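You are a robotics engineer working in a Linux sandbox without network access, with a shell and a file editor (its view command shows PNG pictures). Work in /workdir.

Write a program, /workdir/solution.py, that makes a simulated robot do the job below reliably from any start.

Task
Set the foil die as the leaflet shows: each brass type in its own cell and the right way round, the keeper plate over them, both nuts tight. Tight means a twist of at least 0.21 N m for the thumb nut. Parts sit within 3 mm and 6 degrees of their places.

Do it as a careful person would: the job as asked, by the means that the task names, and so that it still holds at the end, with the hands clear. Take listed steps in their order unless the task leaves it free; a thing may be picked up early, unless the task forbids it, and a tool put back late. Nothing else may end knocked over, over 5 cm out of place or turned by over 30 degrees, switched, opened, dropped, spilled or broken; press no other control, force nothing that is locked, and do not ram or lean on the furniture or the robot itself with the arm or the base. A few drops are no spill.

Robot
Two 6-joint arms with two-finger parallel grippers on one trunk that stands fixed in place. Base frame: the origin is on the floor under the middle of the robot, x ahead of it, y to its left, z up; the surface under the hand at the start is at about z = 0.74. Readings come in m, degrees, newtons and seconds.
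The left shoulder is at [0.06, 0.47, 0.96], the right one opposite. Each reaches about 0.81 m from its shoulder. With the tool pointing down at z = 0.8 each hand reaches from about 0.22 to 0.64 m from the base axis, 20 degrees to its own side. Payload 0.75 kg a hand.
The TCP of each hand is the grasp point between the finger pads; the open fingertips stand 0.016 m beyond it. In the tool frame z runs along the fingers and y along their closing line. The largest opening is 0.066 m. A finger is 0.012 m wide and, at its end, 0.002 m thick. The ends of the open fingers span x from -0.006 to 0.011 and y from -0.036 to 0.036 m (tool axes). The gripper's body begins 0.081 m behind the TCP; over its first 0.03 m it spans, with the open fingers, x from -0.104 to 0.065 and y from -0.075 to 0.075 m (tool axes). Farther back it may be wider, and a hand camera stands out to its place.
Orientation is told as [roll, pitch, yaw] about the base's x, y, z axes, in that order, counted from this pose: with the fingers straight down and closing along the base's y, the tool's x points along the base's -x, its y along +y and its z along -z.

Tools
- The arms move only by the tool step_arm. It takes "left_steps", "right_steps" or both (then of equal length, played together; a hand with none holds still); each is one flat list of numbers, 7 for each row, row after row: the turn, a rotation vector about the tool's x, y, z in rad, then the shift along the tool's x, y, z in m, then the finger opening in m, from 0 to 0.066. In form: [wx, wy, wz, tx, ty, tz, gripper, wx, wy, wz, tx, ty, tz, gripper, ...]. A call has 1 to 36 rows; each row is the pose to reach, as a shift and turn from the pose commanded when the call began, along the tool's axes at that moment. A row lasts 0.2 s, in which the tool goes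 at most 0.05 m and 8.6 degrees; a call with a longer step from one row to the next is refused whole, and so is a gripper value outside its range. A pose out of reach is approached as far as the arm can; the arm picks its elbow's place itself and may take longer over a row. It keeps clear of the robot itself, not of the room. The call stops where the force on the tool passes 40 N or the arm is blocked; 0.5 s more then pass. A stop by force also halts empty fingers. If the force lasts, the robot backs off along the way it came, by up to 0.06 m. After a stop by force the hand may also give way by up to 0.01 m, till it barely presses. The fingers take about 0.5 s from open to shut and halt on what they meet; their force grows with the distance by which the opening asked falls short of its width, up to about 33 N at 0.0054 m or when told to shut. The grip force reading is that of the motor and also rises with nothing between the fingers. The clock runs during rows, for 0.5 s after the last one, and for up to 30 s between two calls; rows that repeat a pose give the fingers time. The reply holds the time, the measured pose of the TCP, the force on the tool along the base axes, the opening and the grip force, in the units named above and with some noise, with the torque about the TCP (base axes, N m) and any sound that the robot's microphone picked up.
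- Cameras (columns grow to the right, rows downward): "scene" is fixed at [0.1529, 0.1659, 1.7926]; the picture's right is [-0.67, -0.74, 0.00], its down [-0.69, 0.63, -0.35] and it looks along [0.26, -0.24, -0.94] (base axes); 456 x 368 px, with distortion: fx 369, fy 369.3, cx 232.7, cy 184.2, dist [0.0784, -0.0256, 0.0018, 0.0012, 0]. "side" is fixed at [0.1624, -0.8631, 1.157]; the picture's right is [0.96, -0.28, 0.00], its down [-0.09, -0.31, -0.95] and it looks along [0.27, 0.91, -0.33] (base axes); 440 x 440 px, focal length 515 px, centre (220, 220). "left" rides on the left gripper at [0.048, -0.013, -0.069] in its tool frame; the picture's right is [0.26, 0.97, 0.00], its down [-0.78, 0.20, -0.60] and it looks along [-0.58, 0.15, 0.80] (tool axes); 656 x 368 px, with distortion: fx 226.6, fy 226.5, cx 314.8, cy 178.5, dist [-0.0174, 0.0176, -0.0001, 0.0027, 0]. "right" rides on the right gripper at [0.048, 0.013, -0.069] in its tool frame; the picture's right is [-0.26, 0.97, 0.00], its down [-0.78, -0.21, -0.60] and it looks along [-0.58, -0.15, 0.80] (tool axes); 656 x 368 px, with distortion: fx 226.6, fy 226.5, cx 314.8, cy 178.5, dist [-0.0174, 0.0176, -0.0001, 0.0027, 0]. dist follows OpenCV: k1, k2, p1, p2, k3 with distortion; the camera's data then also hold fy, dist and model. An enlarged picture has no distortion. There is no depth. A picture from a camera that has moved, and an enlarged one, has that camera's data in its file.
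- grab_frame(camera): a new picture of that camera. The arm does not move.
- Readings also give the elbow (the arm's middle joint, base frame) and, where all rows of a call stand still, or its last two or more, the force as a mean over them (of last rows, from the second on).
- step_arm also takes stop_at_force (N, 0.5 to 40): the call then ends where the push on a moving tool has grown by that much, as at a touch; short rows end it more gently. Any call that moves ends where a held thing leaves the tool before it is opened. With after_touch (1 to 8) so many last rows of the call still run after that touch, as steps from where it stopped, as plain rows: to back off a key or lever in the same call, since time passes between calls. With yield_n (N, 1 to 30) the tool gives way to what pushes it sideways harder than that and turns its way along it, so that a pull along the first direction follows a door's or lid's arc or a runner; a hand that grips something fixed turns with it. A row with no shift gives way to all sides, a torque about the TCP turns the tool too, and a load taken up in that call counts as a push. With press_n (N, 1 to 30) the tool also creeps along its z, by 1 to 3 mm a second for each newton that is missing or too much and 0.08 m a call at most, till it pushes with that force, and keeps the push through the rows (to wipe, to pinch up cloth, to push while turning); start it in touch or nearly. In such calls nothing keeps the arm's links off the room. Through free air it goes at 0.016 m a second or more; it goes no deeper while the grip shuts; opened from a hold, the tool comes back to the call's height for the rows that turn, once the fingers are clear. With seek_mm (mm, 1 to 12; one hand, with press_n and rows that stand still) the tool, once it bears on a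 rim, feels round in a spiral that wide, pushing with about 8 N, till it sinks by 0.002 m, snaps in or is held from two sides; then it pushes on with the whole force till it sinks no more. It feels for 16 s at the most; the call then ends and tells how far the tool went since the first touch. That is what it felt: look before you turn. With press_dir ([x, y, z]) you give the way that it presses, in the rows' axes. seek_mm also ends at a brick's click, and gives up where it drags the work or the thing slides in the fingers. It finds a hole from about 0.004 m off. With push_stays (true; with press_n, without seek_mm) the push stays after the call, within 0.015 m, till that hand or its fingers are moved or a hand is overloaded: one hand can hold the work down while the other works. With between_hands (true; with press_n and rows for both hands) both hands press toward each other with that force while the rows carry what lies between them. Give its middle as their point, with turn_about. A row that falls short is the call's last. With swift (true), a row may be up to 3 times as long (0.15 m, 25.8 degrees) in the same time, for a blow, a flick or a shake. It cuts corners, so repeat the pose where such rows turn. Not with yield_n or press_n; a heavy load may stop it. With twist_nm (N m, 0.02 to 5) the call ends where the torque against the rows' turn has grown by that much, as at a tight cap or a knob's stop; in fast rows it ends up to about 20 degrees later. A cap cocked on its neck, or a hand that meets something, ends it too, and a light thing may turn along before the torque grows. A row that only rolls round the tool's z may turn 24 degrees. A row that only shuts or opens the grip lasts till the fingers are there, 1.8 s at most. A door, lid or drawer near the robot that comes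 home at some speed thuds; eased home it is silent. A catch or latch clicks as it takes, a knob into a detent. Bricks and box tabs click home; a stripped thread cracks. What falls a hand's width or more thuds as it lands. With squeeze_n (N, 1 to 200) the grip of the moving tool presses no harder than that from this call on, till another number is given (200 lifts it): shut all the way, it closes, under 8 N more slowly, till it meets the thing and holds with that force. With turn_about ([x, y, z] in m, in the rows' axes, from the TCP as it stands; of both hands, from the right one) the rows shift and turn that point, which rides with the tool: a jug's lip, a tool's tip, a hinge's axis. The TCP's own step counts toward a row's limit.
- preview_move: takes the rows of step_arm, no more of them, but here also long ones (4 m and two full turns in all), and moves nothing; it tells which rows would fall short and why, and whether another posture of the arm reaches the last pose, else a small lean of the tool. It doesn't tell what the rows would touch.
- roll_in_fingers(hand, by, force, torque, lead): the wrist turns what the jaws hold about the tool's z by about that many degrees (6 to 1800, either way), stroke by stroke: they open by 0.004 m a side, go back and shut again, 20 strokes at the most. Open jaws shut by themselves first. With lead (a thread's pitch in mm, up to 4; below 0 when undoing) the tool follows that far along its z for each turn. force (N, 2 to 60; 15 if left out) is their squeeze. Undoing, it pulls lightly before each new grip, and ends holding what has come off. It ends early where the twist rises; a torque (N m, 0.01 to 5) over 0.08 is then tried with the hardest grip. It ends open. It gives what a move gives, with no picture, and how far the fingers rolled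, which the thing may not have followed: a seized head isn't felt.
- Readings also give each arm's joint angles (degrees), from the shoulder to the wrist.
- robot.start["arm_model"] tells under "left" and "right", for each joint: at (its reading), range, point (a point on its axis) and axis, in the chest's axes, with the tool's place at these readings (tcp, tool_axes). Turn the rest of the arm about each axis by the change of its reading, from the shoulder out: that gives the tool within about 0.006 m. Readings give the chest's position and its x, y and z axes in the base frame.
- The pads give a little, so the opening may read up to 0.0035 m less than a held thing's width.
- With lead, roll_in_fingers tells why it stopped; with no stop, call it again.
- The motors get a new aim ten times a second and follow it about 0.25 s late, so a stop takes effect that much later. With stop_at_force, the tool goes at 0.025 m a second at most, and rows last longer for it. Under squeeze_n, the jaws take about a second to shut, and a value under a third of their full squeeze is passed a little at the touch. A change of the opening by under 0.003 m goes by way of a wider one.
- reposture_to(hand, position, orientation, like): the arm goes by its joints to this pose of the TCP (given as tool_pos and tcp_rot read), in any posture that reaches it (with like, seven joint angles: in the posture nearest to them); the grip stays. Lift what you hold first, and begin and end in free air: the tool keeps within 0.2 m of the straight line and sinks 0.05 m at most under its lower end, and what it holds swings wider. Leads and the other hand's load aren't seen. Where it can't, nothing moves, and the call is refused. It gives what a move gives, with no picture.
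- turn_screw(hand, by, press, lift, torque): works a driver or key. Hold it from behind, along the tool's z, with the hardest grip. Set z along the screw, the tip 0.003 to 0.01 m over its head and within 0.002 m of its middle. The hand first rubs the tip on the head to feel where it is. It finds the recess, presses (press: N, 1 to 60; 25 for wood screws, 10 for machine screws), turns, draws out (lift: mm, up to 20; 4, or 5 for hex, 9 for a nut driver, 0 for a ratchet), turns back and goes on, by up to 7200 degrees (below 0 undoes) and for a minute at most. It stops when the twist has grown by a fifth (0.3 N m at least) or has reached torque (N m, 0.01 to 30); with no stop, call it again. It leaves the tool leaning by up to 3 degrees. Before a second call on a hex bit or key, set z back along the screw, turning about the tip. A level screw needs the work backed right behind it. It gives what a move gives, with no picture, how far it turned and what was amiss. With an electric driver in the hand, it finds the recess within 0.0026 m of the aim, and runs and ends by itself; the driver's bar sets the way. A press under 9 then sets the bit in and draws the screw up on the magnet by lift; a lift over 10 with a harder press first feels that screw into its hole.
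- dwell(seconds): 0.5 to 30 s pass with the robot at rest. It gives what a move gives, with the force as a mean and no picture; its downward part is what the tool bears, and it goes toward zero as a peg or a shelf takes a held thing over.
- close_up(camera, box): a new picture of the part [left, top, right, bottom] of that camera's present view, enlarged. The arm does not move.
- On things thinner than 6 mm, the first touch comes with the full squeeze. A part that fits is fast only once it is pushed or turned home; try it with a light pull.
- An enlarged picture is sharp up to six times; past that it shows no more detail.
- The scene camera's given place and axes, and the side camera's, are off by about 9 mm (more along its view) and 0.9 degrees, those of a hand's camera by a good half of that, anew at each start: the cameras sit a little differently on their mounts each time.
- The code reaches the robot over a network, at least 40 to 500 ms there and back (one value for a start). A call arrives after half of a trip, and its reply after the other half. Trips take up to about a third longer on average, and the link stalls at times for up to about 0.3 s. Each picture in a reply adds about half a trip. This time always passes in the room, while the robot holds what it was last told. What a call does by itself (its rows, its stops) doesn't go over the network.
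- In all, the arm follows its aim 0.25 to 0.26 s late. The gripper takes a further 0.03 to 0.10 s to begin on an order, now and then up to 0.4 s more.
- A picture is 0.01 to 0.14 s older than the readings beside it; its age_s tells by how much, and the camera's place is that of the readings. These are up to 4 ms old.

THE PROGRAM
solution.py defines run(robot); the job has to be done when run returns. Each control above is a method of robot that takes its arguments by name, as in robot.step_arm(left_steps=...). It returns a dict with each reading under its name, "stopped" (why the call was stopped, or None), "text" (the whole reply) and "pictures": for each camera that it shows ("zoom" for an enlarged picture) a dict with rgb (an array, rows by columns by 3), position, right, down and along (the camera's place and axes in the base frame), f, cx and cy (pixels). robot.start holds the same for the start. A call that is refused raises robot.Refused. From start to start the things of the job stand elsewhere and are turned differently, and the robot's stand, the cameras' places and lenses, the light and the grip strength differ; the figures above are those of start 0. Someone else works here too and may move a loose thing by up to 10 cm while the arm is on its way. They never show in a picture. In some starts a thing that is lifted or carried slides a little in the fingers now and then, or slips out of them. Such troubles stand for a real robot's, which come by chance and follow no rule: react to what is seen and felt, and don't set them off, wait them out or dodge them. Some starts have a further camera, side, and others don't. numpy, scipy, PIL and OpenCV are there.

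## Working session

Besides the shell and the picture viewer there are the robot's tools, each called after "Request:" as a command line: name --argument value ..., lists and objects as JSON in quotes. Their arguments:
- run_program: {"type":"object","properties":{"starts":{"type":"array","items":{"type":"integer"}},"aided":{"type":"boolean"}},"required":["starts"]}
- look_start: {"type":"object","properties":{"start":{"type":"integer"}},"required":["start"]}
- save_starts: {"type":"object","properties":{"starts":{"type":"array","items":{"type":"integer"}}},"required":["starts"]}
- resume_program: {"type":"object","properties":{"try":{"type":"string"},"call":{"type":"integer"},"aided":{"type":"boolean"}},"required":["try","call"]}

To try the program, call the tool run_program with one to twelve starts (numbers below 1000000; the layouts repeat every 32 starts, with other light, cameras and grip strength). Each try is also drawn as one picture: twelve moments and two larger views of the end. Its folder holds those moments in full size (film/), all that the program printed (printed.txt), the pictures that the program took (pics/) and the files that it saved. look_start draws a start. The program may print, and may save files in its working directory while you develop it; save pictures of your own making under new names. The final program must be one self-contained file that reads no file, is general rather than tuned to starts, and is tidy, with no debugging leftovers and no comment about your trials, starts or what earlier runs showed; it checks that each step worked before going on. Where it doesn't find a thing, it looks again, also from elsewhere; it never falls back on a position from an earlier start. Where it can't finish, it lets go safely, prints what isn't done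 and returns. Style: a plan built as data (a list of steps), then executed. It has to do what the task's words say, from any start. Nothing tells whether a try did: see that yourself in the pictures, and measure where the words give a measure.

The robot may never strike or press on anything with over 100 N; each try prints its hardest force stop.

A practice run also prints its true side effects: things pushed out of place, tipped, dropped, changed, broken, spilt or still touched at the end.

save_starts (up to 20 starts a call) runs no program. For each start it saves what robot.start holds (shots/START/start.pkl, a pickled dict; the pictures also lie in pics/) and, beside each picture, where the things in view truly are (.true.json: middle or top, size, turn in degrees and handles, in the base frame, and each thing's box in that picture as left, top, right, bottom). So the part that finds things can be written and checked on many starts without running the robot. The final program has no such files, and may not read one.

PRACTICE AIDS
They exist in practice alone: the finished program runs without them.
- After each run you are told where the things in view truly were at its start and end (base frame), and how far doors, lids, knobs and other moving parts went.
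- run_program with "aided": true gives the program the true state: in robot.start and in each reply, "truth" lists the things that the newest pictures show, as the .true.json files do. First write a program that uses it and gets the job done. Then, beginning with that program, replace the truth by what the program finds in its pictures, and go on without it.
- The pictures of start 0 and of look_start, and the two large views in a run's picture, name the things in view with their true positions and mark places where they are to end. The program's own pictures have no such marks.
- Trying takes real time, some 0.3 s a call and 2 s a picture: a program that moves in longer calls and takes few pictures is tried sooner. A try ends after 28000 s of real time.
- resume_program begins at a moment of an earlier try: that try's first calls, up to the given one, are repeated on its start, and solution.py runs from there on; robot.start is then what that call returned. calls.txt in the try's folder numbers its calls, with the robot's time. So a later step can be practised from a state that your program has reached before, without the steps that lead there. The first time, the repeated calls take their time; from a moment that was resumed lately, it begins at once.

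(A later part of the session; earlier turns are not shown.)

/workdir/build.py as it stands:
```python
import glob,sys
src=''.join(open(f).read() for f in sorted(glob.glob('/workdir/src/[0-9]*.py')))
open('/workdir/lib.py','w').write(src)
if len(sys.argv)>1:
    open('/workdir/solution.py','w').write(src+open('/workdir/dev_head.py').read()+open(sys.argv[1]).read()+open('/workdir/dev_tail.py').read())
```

```bash
cd /workdir && cat src/80_keeper.py src/85_nuts.py src/90_plan.py dev_head.py dev_tail.py whole.py; cat sv.py dc.py nf.py st.py tq.py
```

```text
# ---------------------------------------------------------------- the keeper

def keeper_grips():
    """Ways to hold the keeper by the ends of its handle."""
    return [Grip(shift(z=0.005) @ leaning(0, lean * DEG) @ inv(TIP), 0.032, lean * DEG, (lean / 40) ** 2)
            for lean in (18, 24, 30, 34, 38, 42, 45)]


# Where to aim, in mm, try after try, when something is to go over a stud.
SEARCH = [(0, 0), (-2, 0), (0, 2), (0, -2), (2, 0), (-2.5, 2.5), (-2.5, -2.5), (2.5, 2.5), (2.5, -2.5), (-4, 0)]


class Covering(Typesetting):
    def keeper_seat(self):
        return self.die @ shift(z=KEEPER_THICKNESS)

    def draw_keeper(self, arm, depth):
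        """Hooks the shut fingers into the short window and slides the keeper toward the arm, clear of the die."""
        keeper, sign = self.keeper, SIGN[arm.side]

        def tool(x, y, z):
            tip = carry(keeper.pose, (x, y * sign, z))
            return frame(pos=tip) @ leaning(arm.heading(tip), lean) @ inv(TIP)

        def awkward(pull):
            pose = keeper.pose @ shift(-pull[0], pull[1] * sign)
            wrist = carry(pose @ keeper_grips()[-2].hold, (0, 0, -HAND))
            gap = carry(inv(self.die) @ pose, keeper.points)[:, 0].min() - DIE_HALF[0]
            return (8 * max(0, norm(wrist - arm.shoulder) - 0.593) + 20 * max(0, 0.004 - gap) + pull[0] + 1.5 * pull[1]
                    + 8 * max(0, 0.012 - sum(pull)))

        for lean in np.arange(0, 46, 3) * DEG:
            if arm.joints(tool(-0.026, 0, 0.04), 1.6) is not None:
                break
        arm.opening = 0.04
        self.travel(arm, arm.line([tool(-0.026, 0.02, 0.05)], start=tool(-0.026, 0.02, 0.05))[0])
        self.refind(arm, keeper)
        back, aside = min(itertools.product(np.arange(0, 0.05, 0.002), np.arange(0, 0.044, 0.002)), key=awkward)
        y = min(0.042, 0.043 * aside / max(back, 0.001))
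        dbg('draw lean', lean / DEG, 'pull', back, aside, y)
        arm.opening = 0
        arm.glide(tool(-0.027, 0.8 * y, 0.02), tool(-0.027, 0.8 * y, -depth))
        dbg('hooked', mmdeg(inv(keeper.pose) @ arm.tool() @ TIP), arm.reading("contact_force"))
        arm.glide(tool(-0.034, y, -depth - 0.001), tool(-0.035 - back, y + aside, -depth - 0.002), step=0.003, free=False)
        dbg('drawn', mmdeg(inv(keeper.pose) @ arm.tool() @ TIP), arm.reading("contact_force"))
        arm.glide(*(tool(-0.03 - back, 0.9 * y + aside, z) for z in (0, 0.05)), step=0.006, hold=2)
        self.park(arm)
        self.find_keeper()

    def take_keeper(self):
        """Picks the keeper up, after drawing it into reach if need be; gives the arm and the grip."""
        for depth in (0.006, 0.006, 0.003, 0.007, 0.003):
            obstacles, over_die = self.obstacles(self.keeper), shift(z=0.01) @ self.keeper_seat()
            cost, arm, grip = min(((grip.cost + sum(self.grip_cost(arm, grip, pose, obstacles)
                                                    for pose in (self.keeper.pose, over_die)), arm, grip)
                                   for arm in self.arms for grip in keeper_grips()), key=lambda option: option[0])
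            if np.isfinite(cost):
                dbg('KEEPER', arm.side, 'lean', round(grip.lean / DEG), cost)
                self.pick_up(arm, self.keeper, grip)
                return arm, grip
            self.draw_keeper(min(self.arms, key=lambda arm: norm(arm.shoulder - self.keeper.pose[:3, 3])), depth)
        raise Trouble("the keeper does not come into reach")

    def slip_over_studs(self, arm, aim):
        """Feels one hole onto its stud, swings the other over the second stud, and lowers; False if it hangs."""
        sign = SIGN[arm.side]
        stud = self.keeper_seat() @ shift(0, sign * STUDS[0][1], STUD_HEIGHT)
        start = stud @ shift((aim[0] - 0.6) * MM, sign * (aim[1] + 0.4) * MM)

        def tool(z, slant=0.0, swing=0.0, x=0.0, y=0.0):
            return (start @ flat(x * MM, y * MM, z * MM, sign * swing * DEG) @ turn(0, -sign * slant * DEG)
                    @ shift(y=-sign * STUDS[0][1]) @ self.hold)

        def sunk():
            """How far each hole lies below the studs' tops."""
            holes = carry(inv(stud) @ self.load_pose(arm), [(0, sign * y, 0) for _, y in STUDS])
            dbg('  holes', holes[0] * 1000, holes[1] * 1000 + (0, sign * 242, 0))
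            return -holes[:, 2]

        arm.glide(tool(4, 2.5))
        arm.settle(tool(4, 2.5), 0.001, 2)
        circle = [tool(-4.5, 2.5, x=2.5 * np.cos(a), y=2.5 * np.sin(a)) for a in np.arange(9) * np.pi / 4]
        arm.glide(tool(-4.5, 2.5), *circle, tool(-5.5, 2.5), step=0.003, free=False)
        if sunk()[0] > 0.002:
            start = stud
            for swing in (1, -1.4):
                arm.glide(tool(-5, 1, -1.2 * swing), tool(-6, 0, -1.2 * swing), tool(-7, 0, 2 * swing),
                          tool(-8, 0, -3 * swing), tool(-9), step=0.0012, free=False)
                arm.glide(tool(-12), step=0.002, free=False)
                if sunk().min() > 0.007:
                    return True
                arm.glide(tool(-4, 2.5), step=0.002, free=False)
        arm.glide(tool(14), step=0.003, free=False)
        return False

    def lay_keeper(self):
        arm, grip = self.take_keeper()
        seat = self.keeper_seat()
        arm.glide(shift(z=STUD_HEIGHT + 0.02) @ seat @ self.hold, step=0.012)
        for aim in SEARCH:
            self.measure_hold(arm)
            if self.slip_over_studs(arm, aim):
                break
        else:
            raise Trouble("the keeper does not go over the studs")
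        obstacles, hand = self.obstacles(), hand_points(grip.width + 0.008)
        drop = next((z for z in np.arange(1, 8) * MM if obstacles.gap(carry(shift(z=z) @ seat @ self.hold, hand)) > 0.002), 0.008)
        arm.glide(shift(z=drop) @ seat @ self.hold, step=0.002, free=False)
        dbg('release', drop, mmdeg(inv(seat) @ self.load_pose(arm)))
        self.let_go(arm, grip.width)
        self.keeper.pose = seat
        self.travel(arm, self.stand(arm, seat[:3, 3], 0.17, 45 * DEG))
        view = self.look_at(arm, self.keeper, 0)
        fit = Fit([view], seat, keeper_model, spread(2, 5, 2, 1), (12, 8, 5, 3, 2))
        keep('laid keeper', view, fit.pose)
        dbg('laid', fit.count, round(fit.share, 2), mmdeg(inv(seat) @ fit.pose))
        self.keeper.done = True


# ---------------------------------------------------------------- the nuts

LEAD_IN, SEATED = 0.0074, 0.0035
# Twists in N m as the wrist reads them, its friction included: the aim, and the least if the pads slip before it.
TIGHT, TIGHT_ENOUGH = 0.38, 0.32


class Fastening(Covering):
    def stud_top(self, stud):
        return self.die @ shift(*STUDS[stud], STUD_HEIGHT)

    def over_stud(self, arm, grip, stud, obstacles):
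        """The cost of holding a nut on a stud with this grip, and the nut's best turn there."""
        return min((grip.cost / 2 + self.grip_cost(arm, grip, self.stud_top(stud) @ flat(0, 0, -LEAD_IN, yaw), obstacles), yaw)
                   for yaw in np.arange(0, 360, 30) * DEG)

    def slip_on_stud(self, arm, grip, stud):
        _, yaw = self.over_stud(arm, grip, stud, self.obstacles())
        top = self.stud_top(stud)

        def tool(x, y, z):
            return top @ flat(x * MM, y * MM, z * MM, yaw) @ self.hold

        self.travel(arm, arm.joints(tool(0, 0, 25), 0))
        for x, y in SEARCH:
            self.measure_hold(arm)
            arm.glide(tool(x, y, 3))
            arm.settle(tool(x, y, 3), 0.0008, 2)
            dbg('  above', mmdeg(inv(top) @ self.load_pose(arm))[:3])
            circle = [tool(x + 1.5 * np.cos(a), y + 1.5 * np.sin(a), -3) for a in np.arange(7) * np.pi / 3]
            arm.glide(tool(x, y, -2), *circle, tool(x, y, -7), step=0.002, free=False)
            dbg('  down ', mmdeg(inv(top) @ self.load_pose(arm))[:3])
            if (inv(top) @ self.load_pose(arm))[2, 3] < -0.0035:
                nut = self.load
                self.let_go(arm, grip.width)
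                nut.pose = top @ shift(z=-LEAD_IN)
                self.measure_nut(arm, nut, stud)
                nut.done = True
                return
            arm.glide(tool(x, y, 15), free=False)
        raise Trouble("the nut does not go on its stud")

    def start_nut(self, stud):
        """Puts the nearest loose nut on a stud."""
        top = self.stud_top(stud)
        for _ in range(4):
            loose = [nut for nut in self.nuts if not nut.done and nut.pose is not None]
            if not loose:
                raise Trouble("a nut is not found")
            nut = min(loose, key=lambda nut: norm(nut.pose[:3, 3] - top[:3, 3]))
            obstacles = self.obstacles(nut)
            costs = {(arm, grip.lean): self.over_stud(arm, grip, stud, obstacles)[0]
                     for arm in self.arms for grip in nut_grips() if abs(yaw_of(grip.hold)) > 179 * DEG}
            arm, grip, stop = self.route(nut, nut_grips(), lambda arm, grip: costs[arm, grip.lean], [np.eye(4)])
            dbg('MOVE nut', arm.side, 'lean', round(grip.lean / DEG), nut.pose[:2, 3], None if stop is None else stop[:2, 3])
            self.pick_up(arm, nut, grip)
            if stop is None:
                return self.slip_on_stud(arm, grip, stud)
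            self.put_down(arm, grip, stop)
        raise Trouble("the nut does not come to its stud")

    def measure_nut(self, arm, nut, stud):
        """Measures how high a nut's sole stands over the keeper."""
        view = self.look_at(arm, nut, 0.008)
        score, fit = read_nut(view, nut.pose, 0.006, spread(0.6, 3, 0.6, 0.1))
        miss = (inv(self.keeper_seat() @ shift(*STUDS[stud])) @ fit.pose)[:3, 3]
        dbg('  nut', round(score, 2), fit.count, round(fit.share, 2), miss * 1000)
        keep('nut', view, fit.pose)
        if fit.share < 0.4 or norm(miss[:2]) > 0.003:
            raise Trouble("the nut is not seen on its stud")
        nut.pose = self.keeper_seat() @ shift(*STUDS[stud], miss[2])
        return miss[2]

    def plan_strokes(self, nut):
        """The arm, the hold and the turns of the nut, first to last, that make the longest stroke."""
        obstacles, hand, options = self.obstacles(nut), hand_points(0.04), []
        for arm, lean, roll in itertools.product(self.arms, (0, 7, 13, 19, 25, 32), (0, np.pi)):
            hold = shift(z=0.007) @ leaning(0, lean * DEG, roll) @ inv(TIP)
            stroke, last = [], None
            for yaw in np.arange(360, -361, -6) * DEG:
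                tool = nut.pose @ turn(2, yaw) @ hold
                q = arm.joints(tool, 1.2)
                if q is not None and obstacles.gap(carry(shift(z=-0.008) @ tool, hand)) < 0.002:
                    q = None
                if q is None or last is None or abs(q - last).max() > 20 * DEG:
                    stroke = []
                stroke, last = stroke + [yaw], q
                options.append((len(stroke) - lean / 5 - roll / 10, arm, hold, stroke))
        _, arm, hold, stroke = max(options, key=lambda option: option[0])
        if len(stroke) < 8:
            raise Trouble("no hand can turn the nut")
        return arm, hold, stroke

    def turn_nut(self, arm, poses, free_run):
        """Carries the gripped nut through these poses, in short steps once it may meet the keeper.

        Gives how many poses were reached, and the hardest twist felt.
        """
        done, twist, hardest = 0, 0, 0
        while done < len(poses) and abs(arm.reading("opening") - 2 * NUT_RADIUS) < 0.005:
            step = poses[done:done + (1 if twist > 0.12 else max(3, free_run - done))]
            arm.glide(*step, step=0.015, hold=2, free=False)
            twist = -np.dot(arm.reading("torque"), arm.tool()[:3, 2])
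            done, hardest = done + len(step), max(hardest, twist)
            dbg('    twist', done, round(twist, 2), mmdeg(inv(step[-1]) @ arm.tool()), arm.reading("opening"), arm.reading("grip_force"))
            if hardest >= TIGHT or hardest >= max(TIGHT_ENOUGH, twist + 0.1):
                break
        return done, hardest

    def tighten(self, stud):
        """Runs a nut down stroke by stroke, and turns it until the wrist feels it tight."""
        seat = self.keeper_seat() @ shift(*STUDS[stud])
        nut = next(nut for nut in self.nuts if nut.done and norm(nut.pose[:2, 3] - seat[:2, 3]) < 0.01)
        arm, hold, stroke = self.plan_strokes(nut)
        dbg('STROKES', arm.side, round(tilt_of(hold @ FINGERS_DOWN) / DEG), round(stroke[0] / DEG), round(stroke[-1] / DEG))

        def tool(yaw, lift=0.0):
            return nut.pose @ flat(0, 0, lift + PITCH * (yaw - stroke[0]) / (2 * np.pi), yaw) @ hold

        arm.opening = 0.039
        self.travel(arm, arm.joints(tool(stroke[0], 0.035), 0))
        height = self.measure_nut(arm, nut, stud)
        for _ in range(int(12 * 2 * np.pi / (stroke[0] - stroke[-1])) + 3):
            arm.glide(tool(stroke[0]))
            arm.settle(tool(stroke[0]), 0.002, 2)
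            arm.set_opening(0)
            done, twist = self.turn_nut(arm, [tool(yaw) for yaw in stroke[1:]], int((height - SEATED) / PITCH * 60))
            arm.set_opening(0.039)
            arm.glide(tool(stroke[done], 0.035), step=0.008, hold=0)
            arm.glide(*(tool(yaw, 0.035) for yaw in stroke[done::-1]), step=0.015)
            height = self.measure_nut(arm, nut, stud)
            dbg('stroke', twist, height)
            if twist >= TIGHT_ENOUGH and height < SEATED:
                return
        raise Trouble("the nut is not tight")


# ---------------------------------------------------------------- the plan

class Job(Fastening):
    def recover(self):
        """Frees the hand, and looks at the bench anew."""
        arm = self.working
        if self.load and arm.reading("opening") > 0.01 and arm.reading("grip_force") > 8:
            raise Trouble("still holding")
        if arm:
            if self.load:
                self.load.pose = None
            self.load, arm.weight = None, 0
            arm.set_opening(max(arm.reading("opening"), 0.03))
            arm.glide(shift(z=0.04) @ arm.tool(), step=0.008, hold=2)
        self.survey()
        keep('recover', self.overlook(self.die[:3, 3], 0.25))
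        if not self.keeper.done:
            self.find_keeper()

    def set_cell(self, group, k):
        self.set_type(sorted(group, key=lambda cell: abs(self.seat(cell)[1, 3]))[k])

    def clear_hands(self):
        if self.working:
            self.park(self.working)


GROUPS = ([4, 5, 6, 7], [0, 1, 2, 3], [8, 9, 10, 11, 12])
PLAN = ([("find the die", Job.find_die, ()), ("find the parts", Job.survey, ()),
         ("calibrate the left arm", Job.calibrate, ("left",)), ("calibrate the right arm", Job.calibrate, ("right",))]
        + [("set a type", Job.set_cell, (group, k)) for group in GROUPS for k in range(len(group))]
        + [("lay the keeper", Job.lay_keeper, ()),
           ("start the left nut", Job.start_nut, (0,)), ("start the right nut", Job.start_nut, (1,)),
           ("tighten the left nut", Job.tighten, (0,)), ("tighten the right nut", Job.tighten, (1,)),
           ("clear the hands", Job.clear_hands, ())])


def execute(job, plan):
    for number, (title, step, arguments) in enumerate(plan):
        for attempt in range(4):
            checkpoint(job, (len(PLAN) - len(plan) + number, title, arguments))
            try:
                step(job, *arguments)
                break
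            except Trouble as trouble:
                dbg('TROUBLE', title, trouble)
                print(title, trouble)
                job.recover()
        else:
            print("Not done:", title)
            return
    print("done")

import pickle as _pk, time as _tm, traceback as _tb, builtins as _bi
_LOG=open('log.txt','w',buffering=1)
def dbg(*a): _bi.print(*a,file=_LOG)
def mmdeg(m): return (to_twist(m)*np.repeat([1000,1/DEG],3)).round(1)
_VF=open('views.pkl','wb'); _NF=open('notes.pkl','wb')
def keep(name,v,pose=None):
    _pk.dump((name,dict(rgb=cv2.imencode('.png',v.rgb)[1],f=v.f,cx=v.centre[0],cy=v.centre[1]),v.pose,cv2.imencode('.png',v.hidden)[1],pose,REC.n),_VF); _VF.flush(); return v
def note(*a): _pk.dump((REC.n,)+a,_NF); _NF.flush()
class _P(_pk.Pickler):
    def persistent_id(s,o):
        if o is REC: return 'robot'
        if isinstance(o,type) and o.__name__ in globals() and globals()[o.__name__] is o: return 'cls:'+o.__name__
class _U(_pk.Unpickler):
    def persistent_load(s,p): return REC if p=='robot' else globals()[p[4:]]
def checkpoint(job,label):
    dbg('== call',REC.n,label,'t',REC.t,'real',round(_tm.time()-REC.t0))
    with open(f'state_{REC.n}.pkl','wb') as f: _P(f).dump((job.__dict__,REC.n))
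def restore(cls,run,call,first=None):
    """state of an earlier run; `first` is the whole try that holds robot.start"""
    REC.start=_pk.load(open(f'/workdir/runs/{run}/rec.pkl','rb'))[2] if first is None else _pk.load(open(f'/workdir/runs/{first}/rec.pkl','rb'))[2]
    d,REC.n=_U(open(f'/workdir/runs/{run}/state_{call}.pkl','rb')).load()
    job=cls(REC); arms=job.arms; job.__dict__.update(d)
    for a,b in zip(arms,job.arms):
        for k,v in a.__dict__.items(): b.__dict__.setdefault(k,v)
    return job
np.set_printoptions(precision=2,suppress=True,linewidth=220)
class _Rec:
    def __init__(s,r): s._r=r; s.start=r.start; s.Refused=r.Refused; s.n=0; s.t=0; s.t0=_tm.time(); s.f=open('rec.pkl','wb'); _pk.dump(('start',{},r.start),s.f)
    def __getattr__(s,n):
        def call(**k):
            r=getattr(s._r,n)(**k); s.n+=1; s.t=r.get('time',s.t)
            q=dict(r); q['pictures']={c:dict(p,rgb=None) for c,p in r.get('pictures',{}).items()}
            _pk.dump((n,k,q),s.f); s.f.flush()
            if r.get('stopped'): dbg('  #%d STOPPED'%s.n,n,r['stopped'])
            for l in r['text'].split('\n'):
                if 'reach' in l or 'sound' in l.lower() or 'heard' in l or 'microph' in l: dbg('  #%d'%s.n,l)
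            return r
        return call
def side_look(name,points,margin):
    if 'side' not in REC.start['pictures']: return
    p=REC.start['pictures']['side']; pose=camera_pose(p)
    keep(name,View(REC.close_up(camera='side',box=View(p,pose).box_round(points,margin))['pictures']['zoom'],pose))

_run=run
def run(robot):
    global REC
    REC=_Rec(robot); t=_tm.time()
    try: _run(REC)
    except Exception: dbg(_tb.format_exc()); _bi.print(_tb.format_exc()[-300:])
    dbg('real time',round(_tm.time()-t),'calls',REC.n)
def run(robot):
    execute(Job(robot),PLAN)
import sys
from lib import *
from rec import *
run=sys.argv[1]; names=sys.argv[2].split(','); cols=int(sys.argv[3]) if len(sys.argv)>3 else 3; w=int(sys.argv[4]) if len(sys.argv)>4 else 500
sel=slice(*[int(x) if x else None for x in sys.argv[5].split(':')]) if len(sys.argv)>5 else slice(None)
V=[v for v in kept(run) if any(v.name.startswith(n) for n in names)][sel]
ims=[]
for v in V:
    im=cv2.resize(v.rgb,(w,round(v.rgb.shape[0]*w/v.rgb.shape[1])),interpolation=cv2.INTER_AREA)
    im=(255*(im/255.)**.75).astype(np.uint8)
    cv2.putText(im,f'{v.name} {v.call}',(4,16),0,.5,(255,60,60),1); ims.append(im)
sheet(ims,cols)
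import sys
from rec import *
from lib import *
R=rec(sys.argv[1]); a,b=int(sys.argv[2]),int(sys.argv[3]); side=sys.argv[4]
for n in range(a,b+1):
    name,k,r=R[n]
    if side+'_tool_pos' not in r: print(n,name); continue
    rows=len(k.get(side+'_steps',[]))//7
    print(n,name,rows,'t',r['time'],r[side+'_tool_pos'],r[side+'_tcp_rot'],'F',r[side+'_contact_force'],'o',r[side+'_opening'],r[side+'_grip_force'],'q',np.delete(r[side+'_joint angles'],2),(r['stopped'] or '')[:60])
import sys
from rec import *
from lib import *
N=items(f'runs/{sys.argv[1]}/notes.pkl'); a,b=int(sys.argv[2]),int(sys.argv[3])
for n in N:
    if n[1]=='follow' and a<=n[0]<=b:
        c,_,side,before,last,aim,heading,q,hold,free,op,ro,L=n
        e=(forward(side,q)@TIP-forward(side,last)@TIP)[:3,3]*1000
        print(c,side[0],'n',L,'h',hold,int(free),'move',((last-before)/DEG).round(1),'lead',((aim-last)/DEG).round(1),'err',((q-last)/DEG).round(1),e.round(1))
import pickle,lib,numpy as np
from rec import *
class FakeRobot: pass
def state(run,call,first=None):
    r=FakeRobot(); r.start=pickle.load(open(f'/workdir/runs/{first or run}/rec.pkl','rb'))[2]
    class U(pickle.Unpickler):
        def persistent_load(s,p): return r if p=='robot' else getattr(lib,p[4:])
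    d,n=U(open(f'/workdir/runs/{run}/state_{call}.pkl','rb')).load()
    j=lib.Job(r); arms=j.arms; j.__dict__.update(d)
    for a,b in zip(arms,j.arms):
        for k,v in a.__dict__.items(): b.__dict__.setdefault(k,v)
    return j
def mmdeg(m): return (lib.to_twist(m)*np.repeat([1000,1/lib.DEG],3)).round(1)
lib.mmdeg=mmdeg; lib.dbg=print; lib.keep=lambda *a:None; lib.note=lambda *a:None
import sys
from rec import *
from lib import *
def jac(side,q):
    T=forward(side,q); J=[]
    for e in np.eye(6):
        U=forward(side,q+1e-5*e); J.append(np.r_[(U[:3,3]-T[:3,3]),Rotation.from_matrix(U[:3,:3]@T[:3,:3].T).as_rotvec()]*1e5)
    return np.array(J).T
def pose_of(r,side): return frame(Rotation.from_euler('xyz',r[side+'_tcp_rot'],degrees=True).as_matrix(),r[side+'_tool_pos'])@FINGERS_DOWN
def chain(run):
    R=rec(run); P={s:pose_of(R[0][2],s) for s in SIGN}; out=[]
    for n,(name,k,r) in enumerate(R):
        for side in SIGN:
            if name=='reposture_to' and k['hand']==side:
                P[side]=frame(Rotation.from_euler('xyz',k['orientation'],degrees=True).as_matrix(),k['position'])@FINGERS_DOWN
            elif side+'_steps' in k:
                row=k[side+'_steps'][-7:]; P[side]=P[side]@from_twist(np.r_[row[3:6],row[:3]])
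                if r['stopped']: P[side]=pose_of(r,side)
            else: continue
            q=backward(side,pose_of(r,side)); a=backward(side,P[side])
            if q is None or a is None: continue
            tau=jac(side,q).T@np.r_[r[side+'_contact_force'],r[side+'_torque']]
            out.append((n,side,q,a,tau,r))
    return out
if __name__=='__main__':
    a,b=int(sys.argv[2]),int(sys.argv[3])
    for n,side,q,aim,tau,r in chain(sys.argv[1]):
        if a<=n<=b: print(n,side[0],'q',(q/DEG).round(1),'q-aim',(wrap(q-aim)/DEG).round(1),'tau',tau.round(1),'STOP' if r['stopped'] else '')
```

```bash
cd /workdir && ls runs | tail -30; cat rec.py; grep -n "KEEPER\|draw lean\|STOPPED\|== call.*keeper\|gripped\|at grip" runs/024_start103/log.txt | tail -14; echo; grep -n "KEEPER\|draw lean\|STOPPED\|== call.*keeper" runs/024_start105/log.txt | tail; cat e14.py
```

```text
012_start0
013_start0
014_start0
015_start11
015_start13
015_start2
015_start3
015_start5
015_start7
016_start0
017_start0
018_start0
019_start0
020_start0
021_start0
022_start0
023_start0
024_start100
024_start101
024_start102
024_start103
024_start104
024_start105
024_start98
024_start99
025_start100
026_start100
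027_start100
028_start105
029_start105
import pickle,cv2,numpy as np
np.set_printoptions(precision=2,suppress=True,linewidth=220)
def items(path):
    f=open(path,'rb'); out=[]
    while True:
        try: out.append(pickle.load(f))
        except EOFError: return out
def rec(run): return items(f'/workdir/runs/{run}/rec.pkl')
def sheet(ims,cols,w=None,name='a'):
    ims=[i if w is None else cv2.resize(i,(w,round(i.shape[0]*w/i.shape[1])),interpolation=cv2.INTER_AREA) for i in ims]
    H=max(i.shape[0] for i in ims); W=max(i.shape[1] for i in ims)
    ims=[np.pad(i if i.ndim==3 else np.dstack([i]*3),((0,H-i.shape[0]),(0,W-i.shape[1]),(0,0))) for i in ims]
    while len(ims)%cols: ims.append(ims[0]*0)
    cv2.imwrite(f'/workdir/v/{name}.png',np.vstack([np.hstack(ims[k:k+cols]) for k in range(0,len(ims),cols)])[...,::-1])
def kept(run):
    from lib import View
    out=[]
    for n,p,pose,h,obj,call in items(f'/workdir/runs/{run}/views.pkl'):
        v=View(dict(p,rgb=cv2.imdecode(p['rgb'],-1)),pose); v.hidden=cv2.imdecode(h,-1); v.name=n; v.obj=obj; v.call=call; out.append(v)
    return out
228:gripped 0.021 32.5
233:at grip [-0.5 -0.5 -0.1  0.2 -0.1  0. ]
234:gripped 0.021 33.3
246:at grip [ 0.5 -0.4  0.2 -0.1  0.1 -0.1]
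247:gripped 0.021 33.1
259:at grip [ 1.1  0.1 -0.8  0.1 -0.1  0.1]
260:gripped 0.021 32.7
265:at grip [-0.1  0.7  0.8  0.2 -0.1 -0.1]
266:gripped 0.021 32.7
275:== call 398 (17, 'lay the keeper', ()) t 1033.7 real 576
276:KEEPER right lean 38 1.1248591032032442
278:at grip [-0.3  0.8 -0.4  0.1 -0.  -0.1]
279:gripped 0.0315 33.0
280:  #406 STOPPED step_arm stopped in row 4 (right hand): the force on the tool passed its limit at 40 N (the readings are from after the stop); the commanded pose is now the measured one

287:== call 431 (17, 'lay the keeper', ()) t 1058.5 real 630
289:draw lean 27.0 pull 0.012 0.0 0.0
293:KEEPER right lean 34 0.8855467940715142
297:  #446 STOPPED step_arm stopped in row 9 (right hand): the force on the tool passed its limit at 40 N (the readings are from after the stop); the commanded pose is now the measured one
def run(robot):
    job=restore(Job,'024_start105',431); REC.n=445
    R=[]; f=open('/workdir/runs/024_start105/rec.pkl','rb')
    for _ in range(446): R.append(_pk.load(f))
    l,r=job.arms
    r.note(R[445][2]); r.opening=0
    def row(dq,op,n=6):
        T=forward('right',r.q); s=to_twist(inv(T)@forward('right',r.q+np.array(dq)*DEG))
        r.note(robot.step_arm(right_steps=[*s[3:],*s[:3],op]*n)); dbg(dq,op,np.delete(r.reading('joint angles'),2),r.reading('tool_pos'),r.reading('contact_force'),r.reading('torque'))
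    up=np.array([0,-0.8,-0.1,0.2,0.5,-0.3])
    row(0*up,0.046)
    for k in range(4): row(up,0.046)
    for k in range(4): row(-up,0.046)
    row([0,1.4,0,0,0,0],0.046); row([0,-1.4,0,0,0,0],0.046)
    row(0*up,0)
    for k in range(8): row([0,-0.7,-0.12,0,0,0],0)
    keep('hand',r.look()); side_look('side',r.tool()[:3,3],0.13)
```

```bash
cd /workdir && python3 build.py && python3 tq.py 024_start103 398 410; echo; python3 dc.py 024_start103 398 410 right; echo; python3 tq.py 024_start105 440 448; python3 dc.py 024_start105 440 448 right; echo; cat runs/029_start105/log.txt; grep -n "KEEPER" -A8 runs/02[0-3]_start0/log.txt | head -40
```

```text
399 r q [ 41.8  62.3  37.7 -32.3  52.7  54.6] q-aim [0.1 1.7 0.3 0.1 0.5 0. ] tau [ 0.6 -0.1 -0.9  0.  -0.9  0. ] 
401 r q [ 41.3  67.9  37.4 -34.3  47.6  58. ] q-aim [-0.   1.7 -0.1  0.3  0.4 -0.2] tau [-0.   0.4  0.6  0.1  0.4  0. ] 
402 r q [ 41.3  68.   37.4 -34.3  47.4  58. ] q-aim [-0.   1.8 -0.1  0.2  0.3 -0.3] tau [-1.   2.2  2.7  0.2  1.8 -0. ] 
403 r q [ 41.4  68.1  37.7 -34.6  47.3  58.4] q-aim [ 0.1  1.9  0.1 -0.   0.2  0.1] tau [ 0.9 -0.1 -1.2  0.  -1.2  0. ] 
404 r q [ 41.4  68.1  37.6 -34.4  47.7  58.3] q-aim [ 0.   1.8  0.1  0.2  0.6 -0.2] tau [-1.2  2.5  3.5  0.2  2.5 -0.1] 
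405 r q [ 41.4  64.5  36.8 -32.1  51.9  54.5] q-aim [ 0.   3.4 -0.4  0.7  0.5 -0.5] tau [ 1.   2.3  0.1  0.4 -1.2  0. ] 
406 r q [ 43.2  59.6  52.1 -36.3  45.8  62.4] q-aim [0. 0. 0. 0. 0. 0.] tau [-1.4  2.5  4.6  0.5  3.  -0. ] STOP
407 r q [ 43.1  59.7  51.8 -36.1  45.7  62.2] q-aim [ 0.   2.4  0.2  0.6  0.3 -0.3] tau [ 0.9  1.3 -1.1  0.1 -1.4  0.1] 

398 close_up
399 step_arm 28 t 1040.6 [0.6271, -0.0765, 0.8414] [-0.4, -39.9, 1.0] F [5.3, 4.9, -0.8] o 0.0462 0.1 q [ 41.8  62.4  37.5 -32.2  52.7  54.4] 
400 close_up
401 step_arm 16 t 1045.2 [0.6314, -0.0789, 0.7843] [0.2, -39.9, 0.6] F [-2.5, -1.8, 0.1] o 0.0462 0.0 q [ 41.3  68.1  37.1 -34.2  47.7  57.9] 
402 step_arm 6 t 1047.1 [0.6316, -0.0786, 0.7842] [0.2, -40.0, 0.7] F [-8.7, -8.0, -0.4] o 0.0462 0.1 q [ 41.3  68.1  37.2 -34.3  47.6  57.9] 
403 step_arm 6 t 1049.1 [0.6299, -0.0782, 0.7812] [0.0, -39.9, 0.8] F [6.0, 5.8, -1.8] o 0.0462 0.0 q [ 41.4  68.2  37.6 -34.5  47.4  58.3] 
404 step_arm 3 t 1050.5 [0.6296, -0.0787, 0.7816] [-0.1, -39.7, 0.7] F [-11.7, -10.3, 0.1] o 0.0315 33.0 q [ 41.4  68.1  37.5 -34.3  47.7  58.1] 
405 step_arm 10 t 1053.4 [0.6296, -0.079, 0.8223] [-0.7, -39.3, 1.2] F [5.9, 5.7, -5.1] o 0.0315 33.4 q [ 41.4  64.6  36.6 -32.1  52.   54.4] 
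406 step_arm 19 t 1055.0 [0.5956, -0.0838, 0.7912] [-1.9, -37.4, 2.0] F [-13.7, -12.8, 0.8] o 0.0315 33.1 q [ 43.2  59.7  51.8 -36.2  45.9  62.3] stopped in row 4 (right hand): the force on the tool passed 
407 reposture_to 0 t 1056.0 [0.5961, -0.0831, 0.7907] [-1.8, -37.4, 2.1] F [7.8, 7.5, -4.5] o 0.0315 32.7 q [ 43.2  59.8  51.8 -36.1  45.8  62.1] 

440 r q [ 41.9  60.6  39.1 -26.1  54.3  56.9] q-aim [-0.1  0.5  0.8  0.2  0.2 -0.2] tau [-1.5  2.   4.6  0.3  4.   0.1] 
441 r q [ 44.2  63.3  36.4 -27.   54.1  59.6] q-aim [ 0.   2.1  0.7  0.2 -0.2 -0.1] tau [-0.3  0.5 -0.8 -0.2 -1.2 -0. ] 
443 r q [ 43.3  67.7  37.2 -26.9  49.2  59.8] q-aim [ 0.1  1.8  0.5  0.3 -0.1 -0.2] tau [-0.9  0.7  0.9 -0.1  0.6 -0. ] 
444 r q [ 43.4  67.8  37.3 -27.2  49.3  59.8] q-aim [ 0.1  1.8  0.7 -0.   0.  -0.1] tau [ 0.3  0.5  0.2 -0.  -0.  -0.1] 
445 r q [ 43.3  67.7  37.3 -27.   49.2  59.7] q-aim [-0.   1.9  0.5  0.2 -0.1 -0.3] tau [ 1.1 -2.1 -2.8 -0.3 -1.8 -0. ] 
446 r q [ 43.3  67.1  37.6 -25.3  52.6  58.4] q-aim [0. 0. 0. 0. 0. 0.] tau [ 1.4 -1.2 -2.8  0.1 -2.6  0.1] STOP
447 r q [ 43.3  66.9  37.7 -25.5  52.7  58.7] q-aim [0.  2.2 0.8 0.2 0.2 0.2] tau [-1.3  4.7  4.8  0.5  2.9  0. ] 
440 step_arm 36 t 1090.1 [0.6114, -0.0709, 0.8411] [5.7, -34.8, -6.3] F [-18.2, -16.1, 1.0] o 0.0457 0.0 q [ 41.9  60.7  39.  -26.1  54.3  56.8] 
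441 step_arm 6 t 1092.1 [0.5999, -0.0473, 0.829] [7.0, -35.3, -6.7] F [5.8, 3.8, -2.3] o 0.0457 0.1 q [ 44.2  63.4  36.2 -27.   54.3  59.6] 
442 close_up
443 step_arm 15 t 1096.0 [0.6028, -0.0517, 0.7778] [6.9, -34.3, -5.5] F [-2.4, -3.6, -0.2] o 0.0457 0.1 q [ 43.4  67.7  37.2 -26.9  49.2  59.8] 
444 step_arm 6 t 1097.9 [0.6024, -0.0529, 0.7759] [6.4, -34.3, -5.2] F [0.0, 0.6, -0.9] o 0.0457 0.7 q [ 43.3  67.9  37.2 -27.   49.3  59.6] 
445 step_arm 3 t 1099.2 [0.6023, -0.0527, 0.776] [6.5, -34.2, -5.2] F [9.1, 9.4, 0.1] o 0.0317 32.9 q [ 43.3  67.9  37.2 -26.9  49.3  59.6] 
446 step_arm 10 t 1101.6 [0.5946, -0.059, 0.7764] [4.3, -31.7, -4.8] F [10.9, 11.1, -2.4] o 0.0317 33.1 q [ 43.3  67.2  37.5 -25.3  52.7  58.3] stopped in row 9 (right hand): the force on the tool passed 
447 reposture_to 0 t 1102.5 [0.5948, -0.0592, 0.7774] [4.4, -31.8, -5.1] F [-11.6, -11.4, -2.8] o 0.0317 33.0 q [ 43.3  67.1  37.3 -25.3  52.8  58.5] 

[ 0. -0. -0.  0.  0. -0.] 0.046 [ 43.3  67.8  37.3 -26.9  49.2  59.6] [0.6022, -0.0524, 0.7757] [7.8, 9.0, -1.5] [-0.26, 0.09, -0.11]
[ 0.  -0.8 -0.1  0.2  0.5 -0.3] 0.046 [ 43.3  67.8  37.  -26.8  49.8  59.4] [0.6023, -0.0533, 0.7774] [12.9, 13.4, -3.8] [-0.11, 0.18, -0.11]
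[ 0.  -0.8 -0.1  0.2  0.5 -0.3] 0.046 [ 43.3  67.7  36.7 -26.6  50.6  58.9] [0.6017, -0.0544, 0.7787] [-0.1, -1.3, -5.6] [0.14, -0.2, 0.13]
[ 0.  -0.8 -0.1  0.2  0.5 -0.3] 0.046 [ 43.3  67.   36.6 -26.3  51.   58.8] [0.6021, -0.0532, 0.7868] [12.2, 11.8, -6.0] [-0.05, 0.18, -0.05]
[ 0.  -0.8 -0.1  0.2  0.5 -0.3] 0.046 [ 43.3  66.2  36.2 -26.1  51.6  58.6] [0.604, -0.0517, 0.7987] [19.4, 18.1, -5.0] [-0.21, 0.14, -0.13]
[-0.   0.8  0.1 -0.2 -0.5  0.3] 0.046 [ 43.3  66.1  36.6 -26.6  51.1  59.2] [0.6046, -0.0519, 0.7981] [10.9, 9.1, -2.7] [0.05, 0.06, 0.01]
[-0.   0.8  0.1 -0.2 -0.5  0.3] 0.046 [ 43.3  66.1  37.1 -26.7  50.2  59.3] [0.6044, -0.0511, 0.7959] [12.2, 10.8, -1.4] [-0.2, 0.13, -0.06]
[-0.   0.8  0.1 -0.2 -0.5  0.3] 0.046 [ 43.3  66.1  37.6 -26.7  49.5  59.6] [0.6042, -0.0504, 0.7934] [-1.5, -2.4, 1.6] [-0.08, 0.14, -0.02]
[-0.   0.8  0.1 -0.2 -0.5  0.3] 0.046 [ 43.3  66.1  37.7 -27.4  48.9  60.4] [0.6056, -0.0501, 0.7935] [4.8, 4.5, 1.7] [-0.13, 0.26, -0.13]
[0, 1.4, 0, 0, 0, 0] 0.046 [ 43.4  67.4  38.  -27.3  48.7  60.7] [0.6022, -0.0528, 0.7766] [-4.9, -4.9, 3.9] [0.02, 0.06, -0.04]
[0, -1.4, 0, 0, 0, 0] 0.046 [ 43.4  67.5  38.  -27.3  48.7  60.4] [0.6019, -0.053, 0.7761] [11.4, 10.0, -1.3] [-0.12, 0.23, -0.15]
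[ 0. -0. -0.  0.  0. -0.] 0 [ 43.4  67.4  37.8 -27.3  48.9  60.4] [0.6026, -0.0526, 0.7779] [11.8, 12.2, -0.4] [-0.18, 0.31, -0.16]
[0, -0.7, -0.12, 0, 0, 0] 0 [ 43.4  67.4  37.6 -27.2  49.1  60.5] [0.6023, -0.0526, 0.7789] [12.7, 11.8, -4.5] [-0.14, 0.19, -0.14]
[0, -0.7, -0.12, 0, 0, 0] 0 [ 43.4  67.4  37.6 -27.1  49.2  60.1] [0.6021, -0.0525, 0.7792] [5.8, 5.1, -5.7] [-0.08, -0.01, -0.02]
[0, -0.7, -0.12, 0, 0, 0] 0 [ 43.4  67.3  37.4 -27.1  49.4  60.2] [0.6029, -0.0518, 0.7814] [6.8, 6.4, -7.6] [-0.02, 0.1, -0.06]
[0, -0.7, -0.12, 0, 0, 0] 0 [ 43.4  67.1  37.3 -27.1  49.2  60. ] [0.6035, -0.0508, 0.7839] [3.9, 4.0, -8.5] [0.07, -0.13, 0.05]
[0, -0.7, -0.12, 0, 0, 0] 0 [ 43.4  67.   36.6 -27.1  49.8  60.1] [0.6049, -0.0502, 0.7894] [1.1, 0.8, -9.5] [0.12, -0.17, 0.08]
[0, -0.7, -0.12, 0, 0, 0] 0 [ 43.4  66.9  36.6 -27.1  49.6  60.1] [0.6052, -0.0493, 0.7907] [23.8, 23.8, -13.7] [-0.17, 0.14, -0.1]
[0, -0.7, -0.12, 0, 0, 0] 0 [ 43.4  66.8  36.6 -26.9  49.6  59.8] [0.6051, -0.0487, 0.7917] [16.9, 15.6, -14.4] [0.01, -0.03, 0.01]
  #465 STOPPED step_arm stopped in row 2 (right hand): the force on the tool passed its limit at 40 N (the readings are from after the stop); the commanded pose is now the measured one
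[0, -0.7, -0.12, 0, 0, 0] 0 [ 43.4  66.8  36.6 -26.8  49.4  60.1] [0.6052, -0.048, 0.792] [7.7, 7.6, -1.8] [-0.18, 0.1, -0.06]
real time 19 calls 467
runs/022_start0/log.txt:7:KEEPER right lean 42 1.3491256740092572
runs/022_start0/log.txt-8-refind keeper 1.36 148 0.68 [ 1.9 -2.6 -2.8 -0.   0.1  0.5]
runs/022_start0/log.txt-9-at grip [ 0.6  0.  -0.8  0.2  0.1 -0.4]
runs/022_start0/log.txt-10-gripped 0.0315 32.9
runs/022_start0/log.txt-11-hold keeper 0 118 0.6 [-0.6  0.7  1.4 -0.3  0.4 -0.2] 0.0315
runs/022_start0/log.txt-12-  holes [-1.46  0.   -2.67] [-0.39 -0.24  8.14]
runs/022_start0/log.txt-13-  holes [  0.67   0.17 -10.63] [ -1.08   0.16 -11.75]
runs/022_start0/log.txt-14-release 0.002 [-0.3  1.   3.4 -0.3 -0.1  0.3]
runs/022_start0/log.txt-15-laid 87 0.43 [0.7 0.7 1.  0.1 0.3 0. ]Traceback (most recent call last):
  File "/workdir/dc.py", line 6, in <module>
    name,k,r=R[n]
             ~^^^
IndexError: list index out of range
Traceback (most recent call last):
  File "/workdir/dc.py", line 6, in <module>
    name,k,r=R[n]
             ~^^^
IndexError: list index out of range
```

```bash
cd /workdir && ls runs/029_start105 runs/029_start105/film | head -50; tail -5 runs/029_start105/calls.txt; python3 tq.py 022_start0 0 30 | head -30; python3 - <<'E'
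import json
t=json.load(open('/workdir/shots/0/pics/000_scene.true.json'))
for o in (t if isinstance(t,list) else t.get('things',t)):
    print(o)
E
```

```text
runs/029_start105:
calls.txt
film
film.png
log.txt
notes.pkl
pics
printed.txt
rec.pkl
solution.py
views.pkl

runs/029_start105/film:
00_1098s.png
01_1098s.png
02_1098s.png
03_1098s.png
04_1098s.png
05_1098s.png
06_1137s.png
07_1137s.png
08_1137s.png
09_1137s.png
10_1137s.png
11_1137s.png
463 1133.6 s step_arm
464 1135.5 s step_arm
465 1136.5 s step_arm
466 1136.7 s close_up
467 1137.0 s close_up
1 r q [38.5 58.2 46.7  0.4 40.1 -0.9] q-aim [ 0.1  0.3  0.1 -0.3 -0.2  0.5] tau [ 0.1 -2.  -3.7  0.1 -2.4  0.1] 
3 r q [39.5 67.  40.   0.7 37.9 -1.3] q-aim [ 0.1  1.  -1.4 -0.1  0.6  0.3] tau [ 0.3 -1.1 -2.9  0.1 -2.2  0.1] 
4 r q [40.7 57.6 58.7  1.1 28.3 -1.6] q-aim [-0.2  1.3 -1.3 -0.2  0.8  0.6] tau [-1.2 -1.1 -4.3 -0.2 -2.6 -0.1] 
5 r q [40.6 52.9 57.2  0.5 35.2 -1.1] q-aim [ 0.1  0.3 -0.1 -0.4  0.2  0.6] tau [-0.4  0.2 -0.9 -0.1 -0.6 -0.1] 
6 r q [-29.1 -17.1 130.1   5.8  56.5 -31.5] q-aim [-1.   0.3  0.8  2.4 -0.2 -1.9] tau [-0.1  0.3 -0.1  0.  -0.5  0. ] 
9 r q [ 43.9  58.8  44.3 -34.3  48.5  55.8] q-aim [-0.1 -1.1  0.6  0.1  0.3 -0. ] tau [-2.3  1.   3.9  0.2  3.8 -0. ] 
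10 r q [ 47.9  63.7  39.3 -36.3  48.2  60.7] q-aim [ 0.1  1.  -0.3  0.3  0.3 -0. ] tau [ 2.4 -0.1 -3.2  0.1 -3.5  0.1] 
12 r q [ 47.4  68.8  38.  -38.7  44.1  63.9] q-aim [ 0.   1.1 -1.6  0.3  0.7 -0.1] tau [ 2.1 -1.9 -3.4 -0.2 -2.8  0. ] 
13 r q [ 47.4  68.8  37.6 -37.8  44.6  63. ] q-aim [ 0.   0.7 -1.4  1.   0.9 -1.1] tau [-2.2  3.2  4.5  0.3  3.3 -0.1] 
14 r q [ 47.4  64.1  37.7 -35.7  48.4  59.6] q-aim [ 0.   1.6 -1.1  0.1  0.7  0.2] tau [ 1.1  1.3 -0.8  0.2 -1.6 -0. ] 
15 r q [ 57.8  43.6  80.5 -53.7  42.5  94.8] q-aim [ 0.1  1.  -0.1 -0.5  0.3  1. ] tau [ 1.1  2.6 -0.6  0.1 -1.3  0. ] 
17 r q [ 57.2  43.5  83.4 -57.2  38.3  99.5] q-aim [-0.   0.8 -0.2 -0.1  0.4  0.2] tau [-0.2  2.8  1.7  0.4  0.1 -0. ] 
18 r q [ 57.3  43.5  83.5 -57.4  38.2  99.8] q-aim [ 0.1  0.8 -0.1 -0.3  0.4  0.5] tau [-0.6  2.7  2.3  0.5  0.3 -0.1] 
19 r q [ 57.1  43.4  83.5 -57.3  37.9  99.8] q-aim [-0.   0.7 -0.1 -0.2  0.1  0.4] tau [-0.3  2.7  1.6  0.4 -0.1  0. ] 
20 r q [ 57.4  44.2  83.4 -58.3  38.  101.3] q-aim [ 0.   1.5 -0.5 -0.   0.4  0.5] tau [ 1.   2.7 -0.6  0.1 -1.6  0.1] 
21 r q [ 57.6  46.3  81.3 -57.5  39.6  98.4] q-aim [ 0.1 -0.7  0.5  0.  -0.2 -0.5] tau [-0.6  1.5  4.2  0.7  1.7 -0.2] 
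22 r q [ 57.7  46.8  81.2 -57.9  39.6  99. ] q-aim [ 0.  -0.6  0.4 -0.   0.2 -0.2] tau [-0.4  1.2  3.8  0.8  1.9 -0. ] 
23 r q [ 57.8  47.6  80.9 -58.6  39.5  99.9] q-aim [ 0.1 -0.5  0.2 -0.   0.8 -0.1] tau [-0.9  1.2  3.6  0.8  1.9 -0. ] 
24 r q [ 57.7  47.6  80.9 -58.9  39.3 100.2] q-aim [-0.   0.6 -0.1 -0.5  0.1  0.6] tau [-0.   2.   1.   0.3 -0.3  0.1] 
25 r q [ 57.8  42.8  80.9 -54.4  41.9  94.6] q-aim [ 0.1  0.3 -0.5 -0.2  0.4  0.3] tau [-0.5  1.2  1.4  0.3  0.4 -0. ] 
26 r q [ 55.9  37.3  80.6 -30.4  45.7  83.5] q-aim [ 0.1  0.3 -0.4 -0.4  0.3  0.6] tau [-0.4  1.2  1.1  0.1  0.5  0. ] 
28 r q [-28.2 -16.7 129.4   4.9  56.4 -30.1] q-aim [-0.8  0.8  0.1  2.  -0.3 -1.6] tau [ 0.1 -0.5 -3.2  0.1 -2.1 -0. ] 
29 r q [-29.1 -17.6 130.3   5.3  56.4 -31.3] q-aim [-1.  -0.1  0.8  2.1 -0.2 -1.5] tau [ 0.1 -0.  -0.5  0.  -0.3  0. ] 
30 l q [25.5 56.9 48.9  6.5 48.2  4. ] q-aim [ 0.2  1.9 -0.4 -0.9  0.7  0.1] tau [0.3 2.3 3.1 0.  1.9 0. ] 
{'name': 'letter b type', 'centre': [0.372, -0.122, 0.754], 'size': [0.016, 0.03, 0.027], 'yaw': -167.0, 'tilt': 0, 'foot_top_z': [0.74, 0.767], 'box': [250, 195, 260, 208]}
{'name': 'letter r type', 'centre': [0.516, 0.156, 0.754], 'size': [0.016, 0.03, 0.027], 'yaw': 156.0, 'tilt': 0, 'foot_top_z': [0.74, 0.767], 'box': [145, 223, 157, 233]}
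{'name': 'letter i type', 'centre': [0.562, 0.253, 0.754], 'size': [0.016, 0.03, 0.027], 'yaw': -106.0, 'tilt': 0, 'foot_top_z': [0.74, 0.767], 'box': [108, 233, 118, 245]}
{'name': 'letter m type', 'centre': [0.24, -0.216, 0.754], 'size': [0.016, 0.03, 0.027], 'yaw': -161.0, 'tilt': 0, 'foot_top_z': [0.74, 0.767], 'box': [305, 207, 315, 219]}
{'name': 'letter c type', 'centre': [0.341, 0.047, 0.754], 'size': [0.016, 0.03, 0.027], 'yaw': 51.0, 'tilt': 0, 'foot_top_z': [0.74, 0.767], 'box': [217, 242, 223, 254]}
{'name': 'letter a type', 'centre': [0.393, -0.324, 0.754], 'size': [0.016, 0.03, 0.027], 'yaw': -10.0, 'tilt': 0, 'foot_top_z': [0.74, 0.767]}
{'name': 'letter s type', 'centre': [0.477, 0.31, 0.754], 'size': [0.016, 0.03, 0.027], 'yaw': -162.0, 'tilt': 0, 'foot_top_z': [0.74, 0.767], 'box': [107, 269, 121, 282]}
{'name': 'letter k type', 'centre': [0.523, -0.333, 0.754], 'size': [0.016, 0.03, 0.027], 'yaw': 62.0, 'tilt': 0, 'foot_top_z': [0.74, 0.767], 'box': [267, 120, 275, 132]}
{'name': 'diamond type', 'centre': [0.411, 0.233, 0.754], 'size': [0.016, 0.03, 0.027], 'yaw': -119.0, 'tilt': 0, 'foot_top_z': [0.74, 0.767], 'box': [147, 269, 156, 281]}
{'name': 'letter n type', 'centre': [0.484, -0.246, 0.754], 'size': [0.016, 0.03, 0.027], 'yaw': -14.0, 'tilt': 0, 'foot_top_z': [0.74, 0.767], 'box': [254, 145, 265, 156]}
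{'name': 'letter o type', 'centre': [0.481, 0.218, 0.754], 'size': [0.016, 0.03, 0.027], 'yaw': -81.0, 'tilt': 0, 'foot_top_z': [0.74, 0.767], 'box': [135, 246, 147, 258]}
{'name': 'figure eight type', 'centre': [0.466, -0.298, 0.754], 'size': [0.016, 0.03, 0.027], 'yaw': -99.0, 'tilt': 0, 'foot_top_z': [0.74, 0.767], 'box': [271, 139, 280, 147]}
{'name': 'diamond type', 'centre': [0.577, 0.205, 0.754], 'size': [0.016, 0.03, 0.027], 'yaw': -85.0, 'tilt': 0, 'foot_top_z': [0.74, 0.767], 'box': [118, 217, 131, 230]}
{'name': 'keeper plate', 'centre': [0.633, -0.018, 0.761], 'size': [0.276, 0.108, 0.014], 'yaw': -85.0, 'tilt': 0, 'foot_top_z': [0.754, 0.768], 'box': [126, 123, 217, 205]}
{'name': 'thumb nut', 'centre': [0.651, 0.158, 0.75], 'size': [0.028, 0.028, 0.02], 'yaw': -102.0, 'tilt': 0, 'foot_top_z': [0.74, 0.76], 'box': [117, 190, 128, 200]}
{'name': 'thumb nut', 'centre': [0.601, -0.228, 0.75], 'size': [0.028, 0.028, 0.02], 'yaw': -83.0, 'tilt': 0, 'foot_top_z': [0.74, 0.76], 'box': [226, 125, 235, 134]}
```

```bash
cd /workdir && python3 sv.py 029_start105 hand,side 2 760
```

```text
(no output)
```

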